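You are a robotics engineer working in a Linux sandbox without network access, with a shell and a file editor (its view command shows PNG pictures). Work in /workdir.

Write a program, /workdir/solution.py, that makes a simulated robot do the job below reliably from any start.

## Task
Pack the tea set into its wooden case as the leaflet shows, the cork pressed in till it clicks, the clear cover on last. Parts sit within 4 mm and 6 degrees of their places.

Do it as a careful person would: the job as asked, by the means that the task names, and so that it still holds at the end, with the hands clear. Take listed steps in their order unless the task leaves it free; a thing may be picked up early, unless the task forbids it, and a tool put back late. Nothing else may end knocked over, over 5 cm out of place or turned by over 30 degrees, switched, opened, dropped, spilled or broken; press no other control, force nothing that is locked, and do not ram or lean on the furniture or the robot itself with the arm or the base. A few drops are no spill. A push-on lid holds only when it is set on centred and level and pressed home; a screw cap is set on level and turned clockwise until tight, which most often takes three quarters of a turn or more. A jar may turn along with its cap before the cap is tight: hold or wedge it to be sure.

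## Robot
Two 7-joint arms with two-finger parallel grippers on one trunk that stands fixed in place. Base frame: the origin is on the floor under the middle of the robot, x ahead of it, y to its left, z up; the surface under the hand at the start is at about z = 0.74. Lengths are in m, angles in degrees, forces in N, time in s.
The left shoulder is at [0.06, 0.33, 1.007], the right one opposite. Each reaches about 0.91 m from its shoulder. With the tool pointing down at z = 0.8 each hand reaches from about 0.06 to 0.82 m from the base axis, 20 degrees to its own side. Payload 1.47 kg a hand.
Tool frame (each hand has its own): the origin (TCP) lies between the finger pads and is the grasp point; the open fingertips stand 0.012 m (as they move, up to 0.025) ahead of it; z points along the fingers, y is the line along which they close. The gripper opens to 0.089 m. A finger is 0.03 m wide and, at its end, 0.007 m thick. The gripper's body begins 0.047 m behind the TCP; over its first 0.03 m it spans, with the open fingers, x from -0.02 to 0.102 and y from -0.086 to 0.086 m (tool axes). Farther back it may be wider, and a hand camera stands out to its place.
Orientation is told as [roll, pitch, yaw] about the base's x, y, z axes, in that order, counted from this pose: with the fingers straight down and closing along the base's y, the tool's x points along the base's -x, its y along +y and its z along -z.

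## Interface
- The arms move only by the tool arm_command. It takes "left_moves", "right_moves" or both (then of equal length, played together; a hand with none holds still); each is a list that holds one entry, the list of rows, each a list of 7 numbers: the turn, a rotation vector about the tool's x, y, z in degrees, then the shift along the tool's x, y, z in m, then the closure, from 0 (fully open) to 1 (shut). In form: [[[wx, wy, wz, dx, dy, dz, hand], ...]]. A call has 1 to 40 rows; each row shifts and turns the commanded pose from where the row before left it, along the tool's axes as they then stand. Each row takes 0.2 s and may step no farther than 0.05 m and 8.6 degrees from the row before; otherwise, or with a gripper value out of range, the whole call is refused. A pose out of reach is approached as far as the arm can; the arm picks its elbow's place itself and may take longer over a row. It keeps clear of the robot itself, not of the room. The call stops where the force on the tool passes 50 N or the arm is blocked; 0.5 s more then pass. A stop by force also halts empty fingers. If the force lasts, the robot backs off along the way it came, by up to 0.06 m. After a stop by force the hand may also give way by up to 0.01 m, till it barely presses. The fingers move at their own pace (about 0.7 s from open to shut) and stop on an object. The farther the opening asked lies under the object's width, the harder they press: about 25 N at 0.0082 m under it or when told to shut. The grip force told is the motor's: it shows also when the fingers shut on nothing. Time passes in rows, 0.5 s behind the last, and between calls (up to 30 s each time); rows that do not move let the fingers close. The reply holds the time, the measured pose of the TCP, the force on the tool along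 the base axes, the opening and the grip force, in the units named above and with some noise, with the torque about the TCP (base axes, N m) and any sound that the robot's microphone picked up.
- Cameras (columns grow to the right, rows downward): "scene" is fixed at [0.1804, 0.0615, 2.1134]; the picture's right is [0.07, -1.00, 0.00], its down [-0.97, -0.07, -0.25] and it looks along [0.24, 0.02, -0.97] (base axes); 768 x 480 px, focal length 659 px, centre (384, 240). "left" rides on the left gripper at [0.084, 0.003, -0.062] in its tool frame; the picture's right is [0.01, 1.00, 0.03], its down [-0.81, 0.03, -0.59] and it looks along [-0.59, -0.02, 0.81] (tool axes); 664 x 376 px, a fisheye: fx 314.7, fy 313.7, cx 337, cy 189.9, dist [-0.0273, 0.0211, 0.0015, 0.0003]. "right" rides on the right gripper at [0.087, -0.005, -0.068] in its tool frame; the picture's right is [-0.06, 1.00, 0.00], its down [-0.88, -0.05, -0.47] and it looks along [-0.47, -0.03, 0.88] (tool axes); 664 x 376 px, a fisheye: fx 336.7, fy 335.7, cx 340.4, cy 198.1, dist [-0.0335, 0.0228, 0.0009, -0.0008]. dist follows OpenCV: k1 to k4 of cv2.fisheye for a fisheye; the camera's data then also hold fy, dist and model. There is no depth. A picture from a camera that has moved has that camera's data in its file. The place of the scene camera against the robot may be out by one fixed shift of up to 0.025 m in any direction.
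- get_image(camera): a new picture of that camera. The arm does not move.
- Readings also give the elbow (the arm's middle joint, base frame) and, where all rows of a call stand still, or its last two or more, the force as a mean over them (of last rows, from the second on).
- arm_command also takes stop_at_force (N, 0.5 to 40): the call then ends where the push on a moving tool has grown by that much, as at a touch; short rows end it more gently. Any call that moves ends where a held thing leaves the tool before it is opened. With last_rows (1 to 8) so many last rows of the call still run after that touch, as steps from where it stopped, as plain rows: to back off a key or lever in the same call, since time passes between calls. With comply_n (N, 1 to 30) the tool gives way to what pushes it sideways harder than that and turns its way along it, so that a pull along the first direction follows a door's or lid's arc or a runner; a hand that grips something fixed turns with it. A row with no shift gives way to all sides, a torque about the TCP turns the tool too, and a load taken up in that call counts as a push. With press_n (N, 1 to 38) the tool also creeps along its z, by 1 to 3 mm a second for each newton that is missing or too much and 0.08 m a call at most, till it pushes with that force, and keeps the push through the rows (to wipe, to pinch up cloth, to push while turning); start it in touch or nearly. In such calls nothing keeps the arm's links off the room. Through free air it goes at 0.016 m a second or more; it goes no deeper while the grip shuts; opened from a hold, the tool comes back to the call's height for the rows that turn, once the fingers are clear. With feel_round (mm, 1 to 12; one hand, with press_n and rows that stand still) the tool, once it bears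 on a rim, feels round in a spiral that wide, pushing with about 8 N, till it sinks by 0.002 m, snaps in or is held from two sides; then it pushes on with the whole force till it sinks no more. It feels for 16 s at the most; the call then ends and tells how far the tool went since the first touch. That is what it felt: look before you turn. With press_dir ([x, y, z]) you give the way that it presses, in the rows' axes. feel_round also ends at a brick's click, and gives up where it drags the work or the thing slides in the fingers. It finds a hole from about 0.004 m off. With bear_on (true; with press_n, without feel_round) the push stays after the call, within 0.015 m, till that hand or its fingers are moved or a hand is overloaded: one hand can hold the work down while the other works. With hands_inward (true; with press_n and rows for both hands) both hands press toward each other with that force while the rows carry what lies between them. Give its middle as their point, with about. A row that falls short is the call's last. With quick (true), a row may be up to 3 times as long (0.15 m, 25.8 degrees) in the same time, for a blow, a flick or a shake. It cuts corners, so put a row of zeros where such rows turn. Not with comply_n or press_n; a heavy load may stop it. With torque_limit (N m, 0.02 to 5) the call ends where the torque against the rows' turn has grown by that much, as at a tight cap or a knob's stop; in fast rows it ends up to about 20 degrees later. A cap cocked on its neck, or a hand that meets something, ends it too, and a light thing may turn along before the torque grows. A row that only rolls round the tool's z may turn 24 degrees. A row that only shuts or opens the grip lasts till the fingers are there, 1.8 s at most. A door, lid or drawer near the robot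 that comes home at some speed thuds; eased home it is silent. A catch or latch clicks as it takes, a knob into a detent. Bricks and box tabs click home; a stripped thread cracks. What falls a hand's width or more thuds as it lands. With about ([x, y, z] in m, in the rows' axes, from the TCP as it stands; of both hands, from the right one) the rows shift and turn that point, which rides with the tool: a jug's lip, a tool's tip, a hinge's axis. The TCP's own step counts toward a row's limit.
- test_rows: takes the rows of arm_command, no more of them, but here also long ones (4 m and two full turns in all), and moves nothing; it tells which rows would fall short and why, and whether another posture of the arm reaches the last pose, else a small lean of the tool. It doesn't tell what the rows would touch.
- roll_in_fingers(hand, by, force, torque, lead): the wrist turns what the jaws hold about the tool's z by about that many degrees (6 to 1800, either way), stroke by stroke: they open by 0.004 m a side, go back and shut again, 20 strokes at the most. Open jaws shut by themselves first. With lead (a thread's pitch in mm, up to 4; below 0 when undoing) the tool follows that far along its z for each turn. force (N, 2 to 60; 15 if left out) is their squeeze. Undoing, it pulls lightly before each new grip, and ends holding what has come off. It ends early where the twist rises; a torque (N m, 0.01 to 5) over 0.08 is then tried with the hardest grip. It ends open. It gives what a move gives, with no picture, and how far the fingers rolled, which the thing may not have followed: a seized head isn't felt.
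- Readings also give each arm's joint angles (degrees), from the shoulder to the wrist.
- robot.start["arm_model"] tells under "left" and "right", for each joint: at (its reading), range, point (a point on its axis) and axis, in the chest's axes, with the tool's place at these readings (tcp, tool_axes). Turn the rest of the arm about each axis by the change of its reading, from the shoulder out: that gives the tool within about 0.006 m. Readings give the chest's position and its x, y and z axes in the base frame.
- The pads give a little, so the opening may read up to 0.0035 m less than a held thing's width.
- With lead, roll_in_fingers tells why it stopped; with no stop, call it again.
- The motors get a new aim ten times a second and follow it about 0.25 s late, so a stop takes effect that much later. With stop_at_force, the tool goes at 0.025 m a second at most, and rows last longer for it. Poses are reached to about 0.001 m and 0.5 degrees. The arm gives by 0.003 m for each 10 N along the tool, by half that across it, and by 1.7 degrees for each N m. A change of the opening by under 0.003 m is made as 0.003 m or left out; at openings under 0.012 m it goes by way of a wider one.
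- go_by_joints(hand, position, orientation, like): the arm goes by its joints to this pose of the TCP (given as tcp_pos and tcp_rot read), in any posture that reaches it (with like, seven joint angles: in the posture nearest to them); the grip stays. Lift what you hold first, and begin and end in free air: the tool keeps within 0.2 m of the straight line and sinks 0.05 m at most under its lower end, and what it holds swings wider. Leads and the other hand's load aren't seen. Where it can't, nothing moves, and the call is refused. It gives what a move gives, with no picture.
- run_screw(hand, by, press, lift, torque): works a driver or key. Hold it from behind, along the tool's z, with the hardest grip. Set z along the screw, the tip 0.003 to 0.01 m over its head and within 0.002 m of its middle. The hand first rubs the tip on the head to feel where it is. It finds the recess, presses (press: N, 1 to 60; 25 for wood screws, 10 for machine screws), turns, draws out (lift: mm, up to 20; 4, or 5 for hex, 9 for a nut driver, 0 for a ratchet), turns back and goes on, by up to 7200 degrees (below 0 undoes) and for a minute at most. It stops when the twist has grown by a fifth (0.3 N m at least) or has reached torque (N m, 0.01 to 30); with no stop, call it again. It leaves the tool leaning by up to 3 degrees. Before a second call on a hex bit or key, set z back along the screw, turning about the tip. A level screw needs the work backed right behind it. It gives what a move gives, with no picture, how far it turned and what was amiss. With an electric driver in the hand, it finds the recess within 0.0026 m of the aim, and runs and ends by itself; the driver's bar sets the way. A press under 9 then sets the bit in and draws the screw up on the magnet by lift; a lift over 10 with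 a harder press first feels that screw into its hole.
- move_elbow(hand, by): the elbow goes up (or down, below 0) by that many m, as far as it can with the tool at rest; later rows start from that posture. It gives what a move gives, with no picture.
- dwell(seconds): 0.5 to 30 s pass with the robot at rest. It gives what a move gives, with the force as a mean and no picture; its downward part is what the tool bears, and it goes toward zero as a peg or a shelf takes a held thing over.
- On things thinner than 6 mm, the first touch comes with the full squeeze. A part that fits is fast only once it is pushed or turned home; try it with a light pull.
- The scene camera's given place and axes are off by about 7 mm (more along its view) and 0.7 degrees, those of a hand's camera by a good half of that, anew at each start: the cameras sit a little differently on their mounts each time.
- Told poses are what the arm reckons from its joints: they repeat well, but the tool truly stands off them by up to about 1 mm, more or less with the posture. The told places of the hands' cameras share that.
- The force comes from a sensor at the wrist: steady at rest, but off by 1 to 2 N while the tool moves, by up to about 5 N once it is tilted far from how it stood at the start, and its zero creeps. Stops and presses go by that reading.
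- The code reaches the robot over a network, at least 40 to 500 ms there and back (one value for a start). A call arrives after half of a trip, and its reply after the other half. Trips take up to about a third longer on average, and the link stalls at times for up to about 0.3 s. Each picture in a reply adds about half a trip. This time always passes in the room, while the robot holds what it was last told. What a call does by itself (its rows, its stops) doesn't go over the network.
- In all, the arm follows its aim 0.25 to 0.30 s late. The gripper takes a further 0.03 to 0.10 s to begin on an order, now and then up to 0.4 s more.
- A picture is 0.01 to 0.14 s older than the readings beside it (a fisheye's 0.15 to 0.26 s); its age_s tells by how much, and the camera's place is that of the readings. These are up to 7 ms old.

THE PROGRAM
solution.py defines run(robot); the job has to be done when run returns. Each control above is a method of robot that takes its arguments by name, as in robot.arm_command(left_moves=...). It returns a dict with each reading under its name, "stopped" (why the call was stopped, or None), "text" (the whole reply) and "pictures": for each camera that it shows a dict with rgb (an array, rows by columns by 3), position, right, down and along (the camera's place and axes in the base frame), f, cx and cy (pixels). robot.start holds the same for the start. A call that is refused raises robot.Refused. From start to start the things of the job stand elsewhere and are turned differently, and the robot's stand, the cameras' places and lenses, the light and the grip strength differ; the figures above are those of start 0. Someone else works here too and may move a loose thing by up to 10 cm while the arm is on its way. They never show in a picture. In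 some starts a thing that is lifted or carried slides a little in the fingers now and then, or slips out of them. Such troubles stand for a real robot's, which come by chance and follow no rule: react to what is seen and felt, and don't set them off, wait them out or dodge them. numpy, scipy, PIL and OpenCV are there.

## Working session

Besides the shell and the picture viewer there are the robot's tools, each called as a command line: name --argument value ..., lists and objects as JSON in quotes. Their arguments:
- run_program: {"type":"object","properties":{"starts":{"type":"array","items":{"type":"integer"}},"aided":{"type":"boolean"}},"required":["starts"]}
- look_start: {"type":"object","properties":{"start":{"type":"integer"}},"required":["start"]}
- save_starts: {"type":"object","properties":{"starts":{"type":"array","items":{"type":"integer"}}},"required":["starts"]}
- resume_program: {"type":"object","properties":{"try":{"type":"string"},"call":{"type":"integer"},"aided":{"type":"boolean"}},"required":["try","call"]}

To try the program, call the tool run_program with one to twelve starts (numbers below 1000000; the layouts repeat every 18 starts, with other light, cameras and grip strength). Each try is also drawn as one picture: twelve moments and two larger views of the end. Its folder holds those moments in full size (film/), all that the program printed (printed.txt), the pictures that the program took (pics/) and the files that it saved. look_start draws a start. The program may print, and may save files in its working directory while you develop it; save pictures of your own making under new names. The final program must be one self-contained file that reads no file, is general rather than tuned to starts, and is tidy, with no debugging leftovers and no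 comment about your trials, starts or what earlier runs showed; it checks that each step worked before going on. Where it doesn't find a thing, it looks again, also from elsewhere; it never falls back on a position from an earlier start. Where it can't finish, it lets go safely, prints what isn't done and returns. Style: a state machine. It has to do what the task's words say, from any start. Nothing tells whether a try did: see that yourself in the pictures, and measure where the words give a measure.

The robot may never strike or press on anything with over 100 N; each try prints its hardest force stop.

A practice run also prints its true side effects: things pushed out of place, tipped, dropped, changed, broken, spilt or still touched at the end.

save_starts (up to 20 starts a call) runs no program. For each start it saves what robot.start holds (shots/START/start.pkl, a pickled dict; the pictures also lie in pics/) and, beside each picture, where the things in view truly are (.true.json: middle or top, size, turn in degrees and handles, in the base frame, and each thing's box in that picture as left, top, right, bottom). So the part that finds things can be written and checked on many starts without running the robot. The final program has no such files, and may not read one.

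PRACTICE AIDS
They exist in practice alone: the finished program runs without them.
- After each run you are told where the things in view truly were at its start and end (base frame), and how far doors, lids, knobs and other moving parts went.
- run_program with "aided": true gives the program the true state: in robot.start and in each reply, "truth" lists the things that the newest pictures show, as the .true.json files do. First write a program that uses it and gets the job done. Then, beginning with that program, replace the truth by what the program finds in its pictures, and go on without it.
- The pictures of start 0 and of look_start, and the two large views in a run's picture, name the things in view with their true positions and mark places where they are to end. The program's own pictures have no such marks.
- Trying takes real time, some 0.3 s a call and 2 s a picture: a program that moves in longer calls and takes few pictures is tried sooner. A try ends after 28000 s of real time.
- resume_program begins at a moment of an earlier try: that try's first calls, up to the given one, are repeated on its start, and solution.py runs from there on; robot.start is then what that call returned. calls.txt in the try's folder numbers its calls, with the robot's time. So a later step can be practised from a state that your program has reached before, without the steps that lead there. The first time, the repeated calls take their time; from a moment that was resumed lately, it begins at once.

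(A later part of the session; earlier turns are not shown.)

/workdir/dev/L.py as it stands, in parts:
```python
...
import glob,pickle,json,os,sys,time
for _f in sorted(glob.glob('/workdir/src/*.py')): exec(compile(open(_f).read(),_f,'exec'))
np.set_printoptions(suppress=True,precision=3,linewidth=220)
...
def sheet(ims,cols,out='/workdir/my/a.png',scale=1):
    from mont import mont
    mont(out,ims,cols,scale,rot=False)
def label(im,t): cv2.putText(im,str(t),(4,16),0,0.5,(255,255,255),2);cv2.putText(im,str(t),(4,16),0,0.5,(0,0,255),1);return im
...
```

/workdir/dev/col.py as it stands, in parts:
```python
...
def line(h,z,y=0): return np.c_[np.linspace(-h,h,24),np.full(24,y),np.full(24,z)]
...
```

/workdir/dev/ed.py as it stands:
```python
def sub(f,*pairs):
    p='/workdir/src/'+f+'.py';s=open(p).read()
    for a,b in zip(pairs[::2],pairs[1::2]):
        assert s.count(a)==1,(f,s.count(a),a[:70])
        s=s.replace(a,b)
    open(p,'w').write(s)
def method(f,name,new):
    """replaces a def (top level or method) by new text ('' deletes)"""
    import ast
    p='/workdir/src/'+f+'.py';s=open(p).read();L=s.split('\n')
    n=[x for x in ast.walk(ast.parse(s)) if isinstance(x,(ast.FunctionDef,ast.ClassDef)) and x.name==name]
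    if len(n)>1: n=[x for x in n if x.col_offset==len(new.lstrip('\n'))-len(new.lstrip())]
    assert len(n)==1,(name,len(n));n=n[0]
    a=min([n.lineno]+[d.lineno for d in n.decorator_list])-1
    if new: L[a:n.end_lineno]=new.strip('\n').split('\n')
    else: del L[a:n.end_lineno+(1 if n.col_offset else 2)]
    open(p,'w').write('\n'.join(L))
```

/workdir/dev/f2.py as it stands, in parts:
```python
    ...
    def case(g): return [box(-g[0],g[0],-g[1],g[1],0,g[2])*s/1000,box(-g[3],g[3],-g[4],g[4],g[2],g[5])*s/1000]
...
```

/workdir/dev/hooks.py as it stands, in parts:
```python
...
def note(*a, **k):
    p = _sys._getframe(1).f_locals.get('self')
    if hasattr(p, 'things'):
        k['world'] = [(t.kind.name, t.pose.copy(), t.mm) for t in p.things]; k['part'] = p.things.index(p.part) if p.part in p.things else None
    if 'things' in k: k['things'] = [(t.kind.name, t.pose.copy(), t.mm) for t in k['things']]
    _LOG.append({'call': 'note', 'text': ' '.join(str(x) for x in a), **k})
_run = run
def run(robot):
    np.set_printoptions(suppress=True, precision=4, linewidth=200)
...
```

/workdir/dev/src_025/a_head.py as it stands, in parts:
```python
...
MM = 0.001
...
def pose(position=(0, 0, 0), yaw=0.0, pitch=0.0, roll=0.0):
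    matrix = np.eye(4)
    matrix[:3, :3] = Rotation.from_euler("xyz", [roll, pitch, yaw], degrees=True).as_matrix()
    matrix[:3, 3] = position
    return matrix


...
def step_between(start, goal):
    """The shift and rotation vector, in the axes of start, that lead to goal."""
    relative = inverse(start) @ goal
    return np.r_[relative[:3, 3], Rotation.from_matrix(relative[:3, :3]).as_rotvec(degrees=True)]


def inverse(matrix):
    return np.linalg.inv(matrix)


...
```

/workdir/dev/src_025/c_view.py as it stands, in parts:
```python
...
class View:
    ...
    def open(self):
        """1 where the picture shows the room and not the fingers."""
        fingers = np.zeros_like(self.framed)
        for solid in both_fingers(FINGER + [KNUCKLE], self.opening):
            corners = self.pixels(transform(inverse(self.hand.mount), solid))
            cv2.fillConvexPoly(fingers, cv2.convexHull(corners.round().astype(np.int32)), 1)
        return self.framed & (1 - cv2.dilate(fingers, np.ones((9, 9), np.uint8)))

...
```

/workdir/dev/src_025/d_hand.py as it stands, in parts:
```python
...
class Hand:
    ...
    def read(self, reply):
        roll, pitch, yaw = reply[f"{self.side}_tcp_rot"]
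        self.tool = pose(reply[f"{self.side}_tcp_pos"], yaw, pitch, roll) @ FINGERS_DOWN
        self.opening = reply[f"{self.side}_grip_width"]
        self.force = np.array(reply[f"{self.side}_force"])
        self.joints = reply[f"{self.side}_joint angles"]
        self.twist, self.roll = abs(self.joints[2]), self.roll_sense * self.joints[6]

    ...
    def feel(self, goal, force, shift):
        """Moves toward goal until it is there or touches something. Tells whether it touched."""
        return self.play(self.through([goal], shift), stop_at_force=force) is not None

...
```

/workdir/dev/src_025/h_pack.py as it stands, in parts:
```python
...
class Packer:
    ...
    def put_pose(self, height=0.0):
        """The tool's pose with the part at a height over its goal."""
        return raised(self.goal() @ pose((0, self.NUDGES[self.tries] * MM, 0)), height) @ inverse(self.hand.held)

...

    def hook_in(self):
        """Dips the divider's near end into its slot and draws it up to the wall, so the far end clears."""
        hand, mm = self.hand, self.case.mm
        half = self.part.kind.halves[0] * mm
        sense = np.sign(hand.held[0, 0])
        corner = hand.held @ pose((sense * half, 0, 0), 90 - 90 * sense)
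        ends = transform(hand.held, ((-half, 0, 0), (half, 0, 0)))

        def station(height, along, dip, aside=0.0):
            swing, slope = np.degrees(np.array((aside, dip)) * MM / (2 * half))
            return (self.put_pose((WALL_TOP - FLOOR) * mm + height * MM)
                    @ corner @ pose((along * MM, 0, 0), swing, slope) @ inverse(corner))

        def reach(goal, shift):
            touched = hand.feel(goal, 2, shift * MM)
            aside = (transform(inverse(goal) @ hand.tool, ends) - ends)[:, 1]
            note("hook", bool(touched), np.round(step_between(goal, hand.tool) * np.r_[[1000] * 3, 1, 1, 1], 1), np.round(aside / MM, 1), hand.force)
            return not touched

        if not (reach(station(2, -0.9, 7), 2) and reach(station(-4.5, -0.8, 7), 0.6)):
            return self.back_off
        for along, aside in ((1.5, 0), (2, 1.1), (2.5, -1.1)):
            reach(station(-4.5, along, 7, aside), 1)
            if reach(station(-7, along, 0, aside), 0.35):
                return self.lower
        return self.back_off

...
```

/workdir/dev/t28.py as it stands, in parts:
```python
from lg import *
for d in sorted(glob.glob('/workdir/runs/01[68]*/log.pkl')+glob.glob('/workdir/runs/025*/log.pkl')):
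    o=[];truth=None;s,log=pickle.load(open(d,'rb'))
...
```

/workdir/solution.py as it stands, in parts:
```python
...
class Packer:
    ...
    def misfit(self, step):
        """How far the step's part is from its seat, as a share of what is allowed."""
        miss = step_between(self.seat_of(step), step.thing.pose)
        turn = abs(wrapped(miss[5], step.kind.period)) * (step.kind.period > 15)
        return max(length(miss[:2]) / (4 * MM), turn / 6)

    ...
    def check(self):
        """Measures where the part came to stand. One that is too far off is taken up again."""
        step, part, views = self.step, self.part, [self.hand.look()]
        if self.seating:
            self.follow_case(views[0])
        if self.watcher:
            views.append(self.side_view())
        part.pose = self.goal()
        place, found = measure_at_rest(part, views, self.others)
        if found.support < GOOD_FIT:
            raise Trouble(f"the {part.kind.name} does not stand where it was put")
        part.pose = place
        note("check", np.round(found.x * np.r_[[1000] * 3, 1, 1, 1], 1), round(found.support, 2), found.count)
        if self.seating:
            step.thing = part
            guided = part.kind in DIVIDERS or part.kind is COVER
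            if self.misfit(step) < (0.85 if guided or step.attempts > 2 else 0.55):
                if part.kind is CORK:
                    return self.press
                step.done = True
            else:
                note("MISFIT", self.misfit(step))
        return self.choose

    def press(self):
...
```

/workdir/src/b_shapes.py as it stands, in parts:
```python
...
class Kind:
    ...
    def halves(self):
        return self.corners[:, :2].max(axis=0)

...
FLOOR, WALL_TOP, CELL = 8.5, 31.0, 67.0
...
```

```bash
cd /workdir/dev; python3 lg.py 025_start42 'hook [TF]|target|held|plan' 50 108 | awk '!(/held/ && seen[$1]++==0)' | cut -c1-110 | grep -v '^\(58\|59\|60\|67\|68\|75\|76\|83\|84\|91\|92\|99\|100\) '; cat > t33.py <<'E'
from t26 import *
R=sum(Pool(2).map(job,[d[:-8] for d in sorted(glob.glob('/workdir/runs/025*/log.pkl'))],1),[])
ims=[]
for d,n,name,pat,im,eye,s,h in R:
    if name[0]!='l' and '50' not in d: continue
    im=im[:,:,::-1].astype(float);im=(np.clip(im/np.percentile(im,99),0,1)**0.8*255).astype('uint8').copy()
    for b in (-3.5,3.5): cv2.line(im,(int(96+8*b),0),(int(96+8*b),60),(0,255,0),1)
    ims.append(label(im,d[1:].replace('_start',':')+name[0]+pat[:5]))
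sheet(ims,7)
E
python3 t33.py
```

```text
== 025_start42
62 target case [0.4 0.8 0.2 0 0 0.1] 0.99 176  ERR 0.6 0.2 0.3 0.3 0.0 0.0
63 held [0 0 0 0 0 -0.] 0.94 74  ERR -0.7 -0.3 0.2 -0.0 0.5 0.0
64 hook False [0.4 -0.3 1.2 0 0.1 0 ] [-0.3 -0.3] [0 -0.2 -0.1]  
65 hook True [-0.8 0.1 -0.6 0 0.2 -0.1] [0.1 0.4] [0 -0.4 0 ]  
70 target case [-0.4 -1. -0.4 0 0 0 ] 0.99 178  ERR -0.2 -1.5 0.3 0.3 0.0 0.0
71 held [0 0 0 0 0 -0.] 0.95 75  ERR -0.4 -0.7 -0.4 0.4 0.5 1.0
72 hook False [0.4 0 0 0.3 0.1 -0.1] [-0.2 0.1] [0.1 -0.4 0 ]  
73 hook True [0.4 -0.3 -1.1 0.2 -0.3 -0.1] [-0.5 -0.2] [0 -0.2 -0.2]  
78 target case [0.1 -0.1 0.3 0 0 0 ] 0.98 179  ERR -0.1 -0.2 0.3 -0.5 0.0 0.0
79 held [0 0 0 0 0 -0.] 0.95 75  ERR -0.4 -0.0 0.2 0.4 0.8 1.0
80 hook False [0.1 0.6 -0.3 -0.2 0 0.1] [0.8 0.3] [0.3 -0.4 -0.1]  
81 hook True [-0.6 0.1 -1.1 -0.1 0.1 0.1] [0.2 -0.3] [-0.1 -0.3 0.3]  
86 target case [0 -1. -0.6 0 0 0 ] 0.99 178  ERR -0.0 -1.1 0.3 -0.5 0.0 0.0
87 held [0 0 0 0 0 -0.] 0.95 75  ERR -0.4 0.1 0.5 0.5 0.2 0.0
88 hook False [0 0.5 -0.3 -0.1 0.4 -0.1] [0.5 0.9] [0.3 -0.3 0.1]  
89 hook True [-0.2 0.4 -0.7 -0.2 -0.1 -0.1] [0.5 0.9] [0.2 -0.3 0 ]  
94 target case [-0.6 0.1 0.1 0 0 0.1] 0.99 179  ERR 0.2 0.4 0.3 -0.2 0.0 0.0
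95 held [0 0 0 0 0 -0.] 0.96 75  ERR -0.1 0.1 0.1 -0.3 1.0 1.0
96 hook False [-0.3 -0.2 0.6 0.2 0.4 0.1] [-0.3 -0.6] [0.1 -0.4 -0.1]  
97 hook True [-0.2 -0.3 -1.5 0.1 0 0.1] [-0.4 -0.7] [-0.1 -0.2 0 ]  
102 target case [0.4 -0.2 0.2 0 0 0 ] 0.99 178  ERR 1.4 -0.1 0.3 -0.2 0.0 0.0
103 held [0 0 0 0 0 -0.] 0.94 74  ERR 0.2 0.1 0.6 -0.3 0.4 0.0
104 hook False [0.6 0.7 0.2 0 -0.1 -0.1] [0.7 1. ] [0 -0.3 -0.1]  
105 hook False [-0.4 0.9 -0.2 -0.1 0 0 ] [0.9 1. ] [0.9 -0.6 0.2]  
106 hook False [-0.3 -0.3 0.8 0 -0.1 -0.1] [-0.4 0 ] [0.6 -0.5 -0.1]  
107 hook True [0.2 -0.1 -1.2 0.3 -0.9 0.1] [-0.3 -0.6] [0.2 -0.3 0.8]  
108 hook False [0.7 0.1 -0.8 -0.2 0.6 0 ] [0.2 0.2] [-0.1 -0.5 -0.4]  
```

View /workdir/my/a.png

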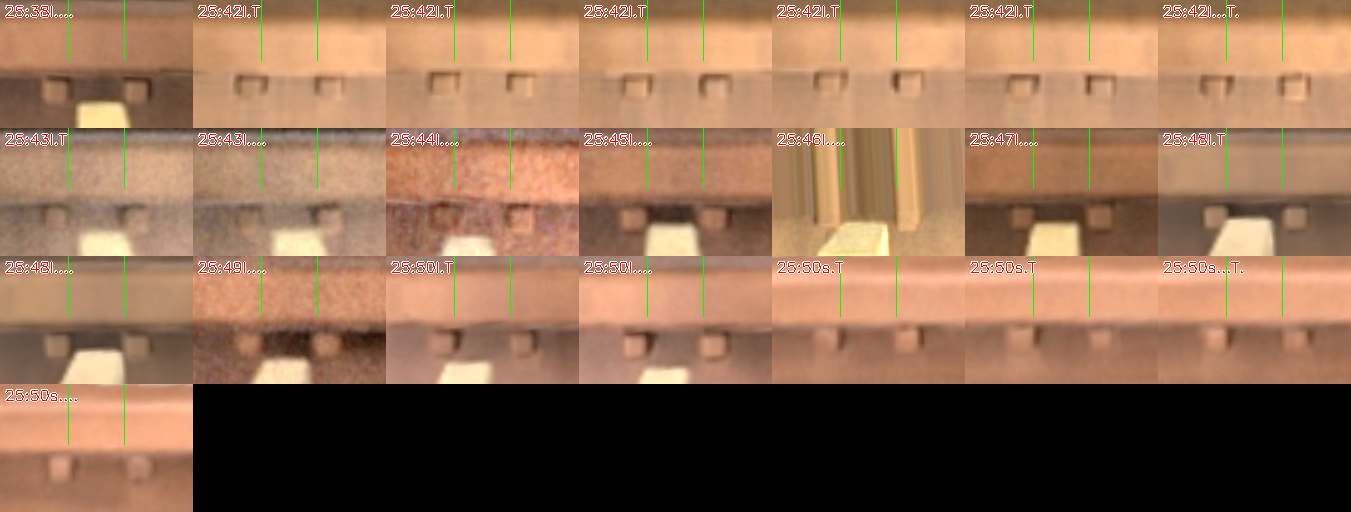

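```bash
cd /workdir/dev; cat > e1.py <<'E'
from ed import *
method('h_pack','hook_in','''
    def hook_in(self):
        """Dips the divider's near end into its slot and draws it up to the wall, so the far end clears.

        Where an end meets a rib, it is tried a little to either side. Lengths are in mm.
        """
        hand, mm = self.hand, self.case.mm
        half = self.part.kind.halves[0] * mm
        sense = np.sign(hand.held[0, 0])
        corner = hand.held @ pose((sense * half, 0, 0), 90 - 90 * sense)

        def reach(along, near_aside, height, far_aside, far_rise, pace):
            swing, slope = np.degrees(np.array((far_aside, far_rise)) * MM / (2 * half))
            goal = (self.put_pose((WALL_TOP - FLOOR) * mm) @ corner
                    @ pose(np.array((along, near_aside, height)) * MM, swing, slope) @ inverse(corner))
            return not note_hook(hand.feel(goal, 2, pace * MM), goal, hand)

        for near in (0, 0.8, -0.8):
            if reach(-1, near, 2, 0, 7, pace=2) and reach(-1, near, -4.5, 0, 7, pace=0.6):
                for along, far in ((1.5, 0), (2, 1.1), (2.5, -1.1)):
                    reach(along, near, -4.5, far, 7, pace=1)
                    if reach(along, near, -7, far, 0, pace=0.35):
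                        return self.lower
                break
        return self.back_off
''')
E
python3 e1.py; python3 - <<'E'
p='/workdir/dev/hooks.py';s=open(p).read()
s=s.replace("_run = run\n","def note_hook(touched, goal, hand):\n    note('hook', bool(touched), np.round(step_between(goal, hand.tool) * np.r_[[1000] * 3, 1, 1, 1], 1), hand.force); return touched\n_run = run\n")
open(p,'w').write(s)
E
cat ../src/e_calib.py; grep -n "note(\|note_\|\.dbg\|\.c = \|\.f = \|\.fits" ../src/*.py | wc -l
```

```text
# ---------------------------------------------------------------- calibration

MOUNT_SPREAD = (5 * MM, 5 * MM, 7 * MM, 0.35, 0.35, 0.35)


def blended(views):
    """One view for each opening: the mean of its pictures, in which only the fingers stay sharp."""
    groups = {}
    for view in views:
        groups.setdefault(round(view.opening, 2), []).append(view)
    blends = []
    for group in groups.values():
        blend = copy(group[0])
        blend.rgb = np.mean([view.rgb for view in group], axis=0, dtype=np.float32)
        blend.opening = np.mean([view.opening for view in group])
        blends.append(blend)
    return blends


def finger_outline(opening):
    return Outline("dark", both_fingers(FINGER, opening), lambda x, y, z: z > fingertip(opening) - 0.028)


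def finger_sightings(blends, mount):
    """The fingers in the blended views, where mount(x) is the camera's pose on the tool."""
    return [Sighting(view, finger_outline(view.opening), lambda x: inverse(mount(x))) for view in blends]


def calibrate_on_fingers(hand, blends):
    """Finds where the camera sits from where the fingers show, and takes their grey as white."""
    sightings = finger_sightings(blends, lambda x: hand.told_mount @ motion(x))
    shifts = block(*(np.arange(-size, size + 1, 1.5) * MM for size in (12, 12, 18)))
    contrast = np.zeros(len(shifts))
    for sighting in sightings:
        view = sighting.view
        points, _, outward = sighting.expected(np.zeros(6))
        pixels = view.pixels(transform(inverse(hand.told_mount), points) - shifts[:, None])
        light = cv2.GaussianBlur(np.log(view.rgb.max(axis=2) + 10), (0, 0), 1.5)
        contrast += np.clip(sample(light, pixels + 3 * outward) - sample(light, pixels - 3 * outward), -0.5, 0.5).sum(axis=1)
    found = fit(sightings, MOUNT_SPREAD, (6, 3, 2), np.r_[shifts[contrast.argmax()], 0, 0, 0])
    if found.support < 0.6:
        raise Trouble(f"the {hand.side} camera does not show the fingers clearly")
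    hand.mount = hand.told_mount @ motion(found.x)
    flanks = [np.concatenate(both_fingers([block((15.7,), (3.5, 4.5, 5.5), range(-24, -5))], view.opening))
              for view in blends]
    grey = np.median(np.concatenate([sample(view.rgb, view.pixels(transform(inverse(hand.mount), points)))
                                     for view, points in zip(blends, flanks)]), axis=0)
    hand.white = np.float32(grey.mean() / grey)


def calibrate_on_case(case, views, blends):
    """Fits the case's pose, the set's scale and both cameras' mounts to all views together."""
    hands = list(blends)

    def mount(hand):
        first = 5 + 6 * hands.index(hand)
        return lambda x: hand.told_mount @ motion(x[first:first + 6])

    def in_camera(view):
        return lambda x: inverse(view.tool @ mount(view.hand)(x)) @ scaled(case.pose @ pose(x[:3], x[3]), case.mm * (1 + x[4]))

    sightings = [Sighting(view, CASE.outlines[0], in_camera(view)) for view in views]
    for hand in hands:
        sightings += finger_sightings(blends[hand], mount(hand)) * 3
    start = np.r_[np.zeros(5), np.concatenate([step_between(hand.told_mount, hand.mount) for hand in hands])]
    found = fit(sightings, (0.02, 0.02, 0.02, 5, 0.1) + MOUNT_SPREAD * len(hands), (16, 10, 6, 3, 2), start)
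    for hand in hands:
        hand.mount = mount(hand)(found.x)
    case.pose, case.mm = case.pose @ pose(found.x[:3], found.x[3]), case.mm * (1 + found.x[4])
    return found


def learn_colour(name, points, views):
    """Takes the shade of a colour from how the points show in the views."""
    seen = [sample(view.chroma(), pixels)[sample(view.open, pixels) > 0]
            for view in views for pixels in [view.project(points)]]
    for view in views:
        view.hand.palette[name] = (np.median(np.concatenate(seen), axis=0), PALETTE[name][1])
        vars(view).pop("colours", None)


28
```

```bash
cd /workdir; grep -n "def frog_figure\|frog_figure()" src/*.py; grep -n "8 if thing.kind is FROG" src/f_find.py; sed -n '/def hook_in/,/def lower/p' src/h_pack.py; grep -c note_hook dev/hooks.py; ls runs | tail -3
```

```text
src/b_shapes.py:83:def frog_figure():
src/b_shapes.py:109:                     Outline("green", frog_figure())],
116:    place, found = measure(thing, views, others, (3, 3, 0.3, 0, 0, 8 if thing.kind is FROG else 2))
    def hook_in(self):
        """Dips the divider's near end into its slot and draws it up to the wall, so the far end clears.

        Where an end meets a rib, it is tried a little to either side. Lengths are in mm.
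        """
        hand, mm = self.hand, self.case.mm
        half = self.part.kind.halves[0] * mm
        sense = np.sign(hand.held[0, 0])
        corner = hand.held @ pose((sense * half, 0, 0), 90 - 90 * sense)

        def reach(along, near_aside, height, far_aside, far_rise, pace):
            swing, slope = np.degrees(np.array((far_aside, far_rise)) * MM / (2 * half))
            goal = (self.put_pose((WALL_TOP - FLOOR) * mm) @ corner
                    @ pose(np.array((along, near_aside, height)) * MM, swing, slope) @ inverse(corner))
            return not note_hook(hand.feel(goal, 2, pace * MM), goal, hand)

        for near in (0, 0.8, -0.8):
            if reach(-1, near, 2, 0, 7, pace=2) and reach(-1, near, -4.5, 0, 7, pace=0.6):
                for along, far in ((1.5, 0), (2, 1.1), (2.5, -1.1)):
                    reach(along, near, -4.5, far, 7, pace=1)
                    if reach(along, near, -7, far, 0, pace=0.35):
                        return self.lower
                break
        return self.back_off

    def lower(self):
1
025_start48
025_start49
025_start50
```

```bash
cd /workdir/dev; cat > final.py <<'E'
"""builds the tidy solution.py from src"""
import ast,glob,re,builtins,collections
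s=''.join(open(f).read() for f in sorted(glob.glob('/workdir/src/*.py')))
s=s.replace('''            else:
                note("MISFIT", self.misfit(step))
''','')
s=re.sub(r'note_hook\((.*), goal, hand\)',r'\1',s)
L=s.split('\n');drop=set()
for n in ast.walk(ast.parse(s)):
    if isinstance(n,ast.Expr) and isinstance(n.value,ast.Call) and getattr(n.value.func,'id','')=='note': drop|=set(range(n.lineno-1,n.end_lineno))
L=[l for i,l in enumerate(L) if i not in drop and not re.match(r'\s*(thing\.dbg|find_parts\.c|arm_offset\.f|find_fallen\.fits) = ',l)]
s='\n'.join(L).rstrip('\n')+'\n'
T=ast.parse(s);open('/workdir/solution.py','w').write(s)
load=collections.Counter();store=set()
for n in ast.walk(T):
    if isinstance(n,ast.Name): load[n.id]+=isinstance(n.ctx,ast.Load);store|={n.id} if isinstance(n.ctx,ast.Store) else set()
    elif isinstance(n,ast.Attribute): load[n.attr]+=isinstance(n.ctx,ast.Load);store|={n.attr} if isinstance(n.ctx,ast.Store) else set()
    elif isinstance(n,(ast.FunctionDef,ast.ClassDef)): store.add(n.name)
    elif isinstance(n,ast.alias): store.add(n.asname or n.name)
    elif isinstance(n,ast.arg): store.add(n.arg)
print('unused',[x for x in store if not load[x]])
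print('undefined',{n.id for n in ast.walk(T) if isinstance(n,ast.Name) and n.id not in store and not hasattr(builtins,n.id)})
for f in ast.walk(T):
    if isinstance(f,ast.FunctionDef):
        N=[n for n in ast.walk(f) if isinstance(n,ast.Name)]
        u=({n.id for n in N if isinstance(n.ctx,ast.Store)}|{a.arg for a in f.args.args})-{n.id for n in N if isinstance(n.ctx,ast.Load)}-{'_'}
        if u: print('unused local',f.name,u)
print(len(L),'lines; over 120:',[i+1 for i,l in enumerate(L) if len(l)>120])
E
python3 final.py; ls ../runs/025_start48; cat ../runs/025_start48/printed.txt | cut -c1-200; cat x4.py xp.py
```

```text
unused ['_', '__init__']
undefined {'trouble'}
1864 lines; over 120: [245, 246, 253, 261, 267, 678, 801, 822, 903, 934, 1036, 1074, 1099, 1103, 1110, 1117, 1128, 1136, 1139, 1446, 1447, 1498, 1528]
calls.txt
film
film.png
log.pkl
pics
printed.txt
solution.py
The tea set is packed.
# recovery test: a part is let go once during the carry (or the belief about the case is shifted)
_rng = np.random.default_rng()
_carry = Packer.carry
def _drop_carry(self):
    hand, part = self.hand, self.part
    if not hasattr(self, '_set'):
        self._set = dict(_PLANS[_number(self.robot)]); last = max(self._set)
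        if last < 12:
            for s in self.steps[last + 1:]: s.done = True
    i = self.steps.index(self.step)
    if not self.seating or i not in self._set: return _carry(self)
    how = self._set.pop(i)
    if how == 'case':
        self.move_case(shifted(self.case.pose @ pose(yaw=8), (-0.03, 0.06, 0))); note("DROP case belief"); return _carry(self)
    self.tries = 0
    goal = self.put_pose(part.kind.hover); Z = []
    if isinstance(how, tuple):      # lay it over on a free spot of the table
        solids = [s for t in self.others for s in t.solids()]
        spots = [p for p in block(np.arange(0.42, 0.62, 0.02), np.arange(-0.2, 0.21, 0.02) + hand.shoulder[1] * 0.6, (self.case.position[2] + 0.005,)) if (p[:2] @ self.table[:, :2].T + self.table[:, 2]).max() < 0.0]
        p = max(spots, key=lambda p: clearance(p[None], solids))
        goal = pose(p + UP * how[2], hand.bearing(p)[0] - 180, how[1], how[0]) @ FINGERS_DOWN
        hand.travel(goal, 0.95); hand.held = None; hand.set_opening(hand.opening + 0.03); hand.go(raised(hand.aim, 0.06)); hand.set_opening(0)
        note("DROP", part.kind.name, how); raise Trouble("test drop")
    hand.travel = lambda g, z: Z.append(z); self.move_over(goal); del hand.travel
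    poses = hand.through(hand.arc(goal, Z[0]) + [goal] * 4)
    k = next((i for i, p in enumerate(poses) if length((p - goal)[:2, 3]) < how), len(poses) - 2)
    rows = []
    for i, g in enumerate(poses[:k + 3]):
        s = step_between(hand.aim, g); hand.aim = g
        rows.append([float(v) for v in (*s[3:], *s[:3], 1 if i < k else 1 - max(hand.opening + 0.005, 0.012) / FULL_OPENING)])
    for i in range(-len(rows) % 40 and len(rows) % 40 - 40, len(rows), 40):
        hand.read(self.robot.arm_command(**{f"{hand.side}_moves": [rows[max(i, 0):i + 40]]}))
    hand.held = None; hand.aim = hand.tool; hand.set_opening(0)
    note("DROP", part.kind.name, how); raise Trouble("test drop")
Packer.carry = _drop_carry
_PLANS = {36: {9: 0.03, 10: 0.03, 12: 0.06},
          40: {3: 0.01, 6: -1, 7: -1, 10: 0.01, 11: -1, 12: 0.01},
          38: {4: 0.03, 12: 0.045}}
```

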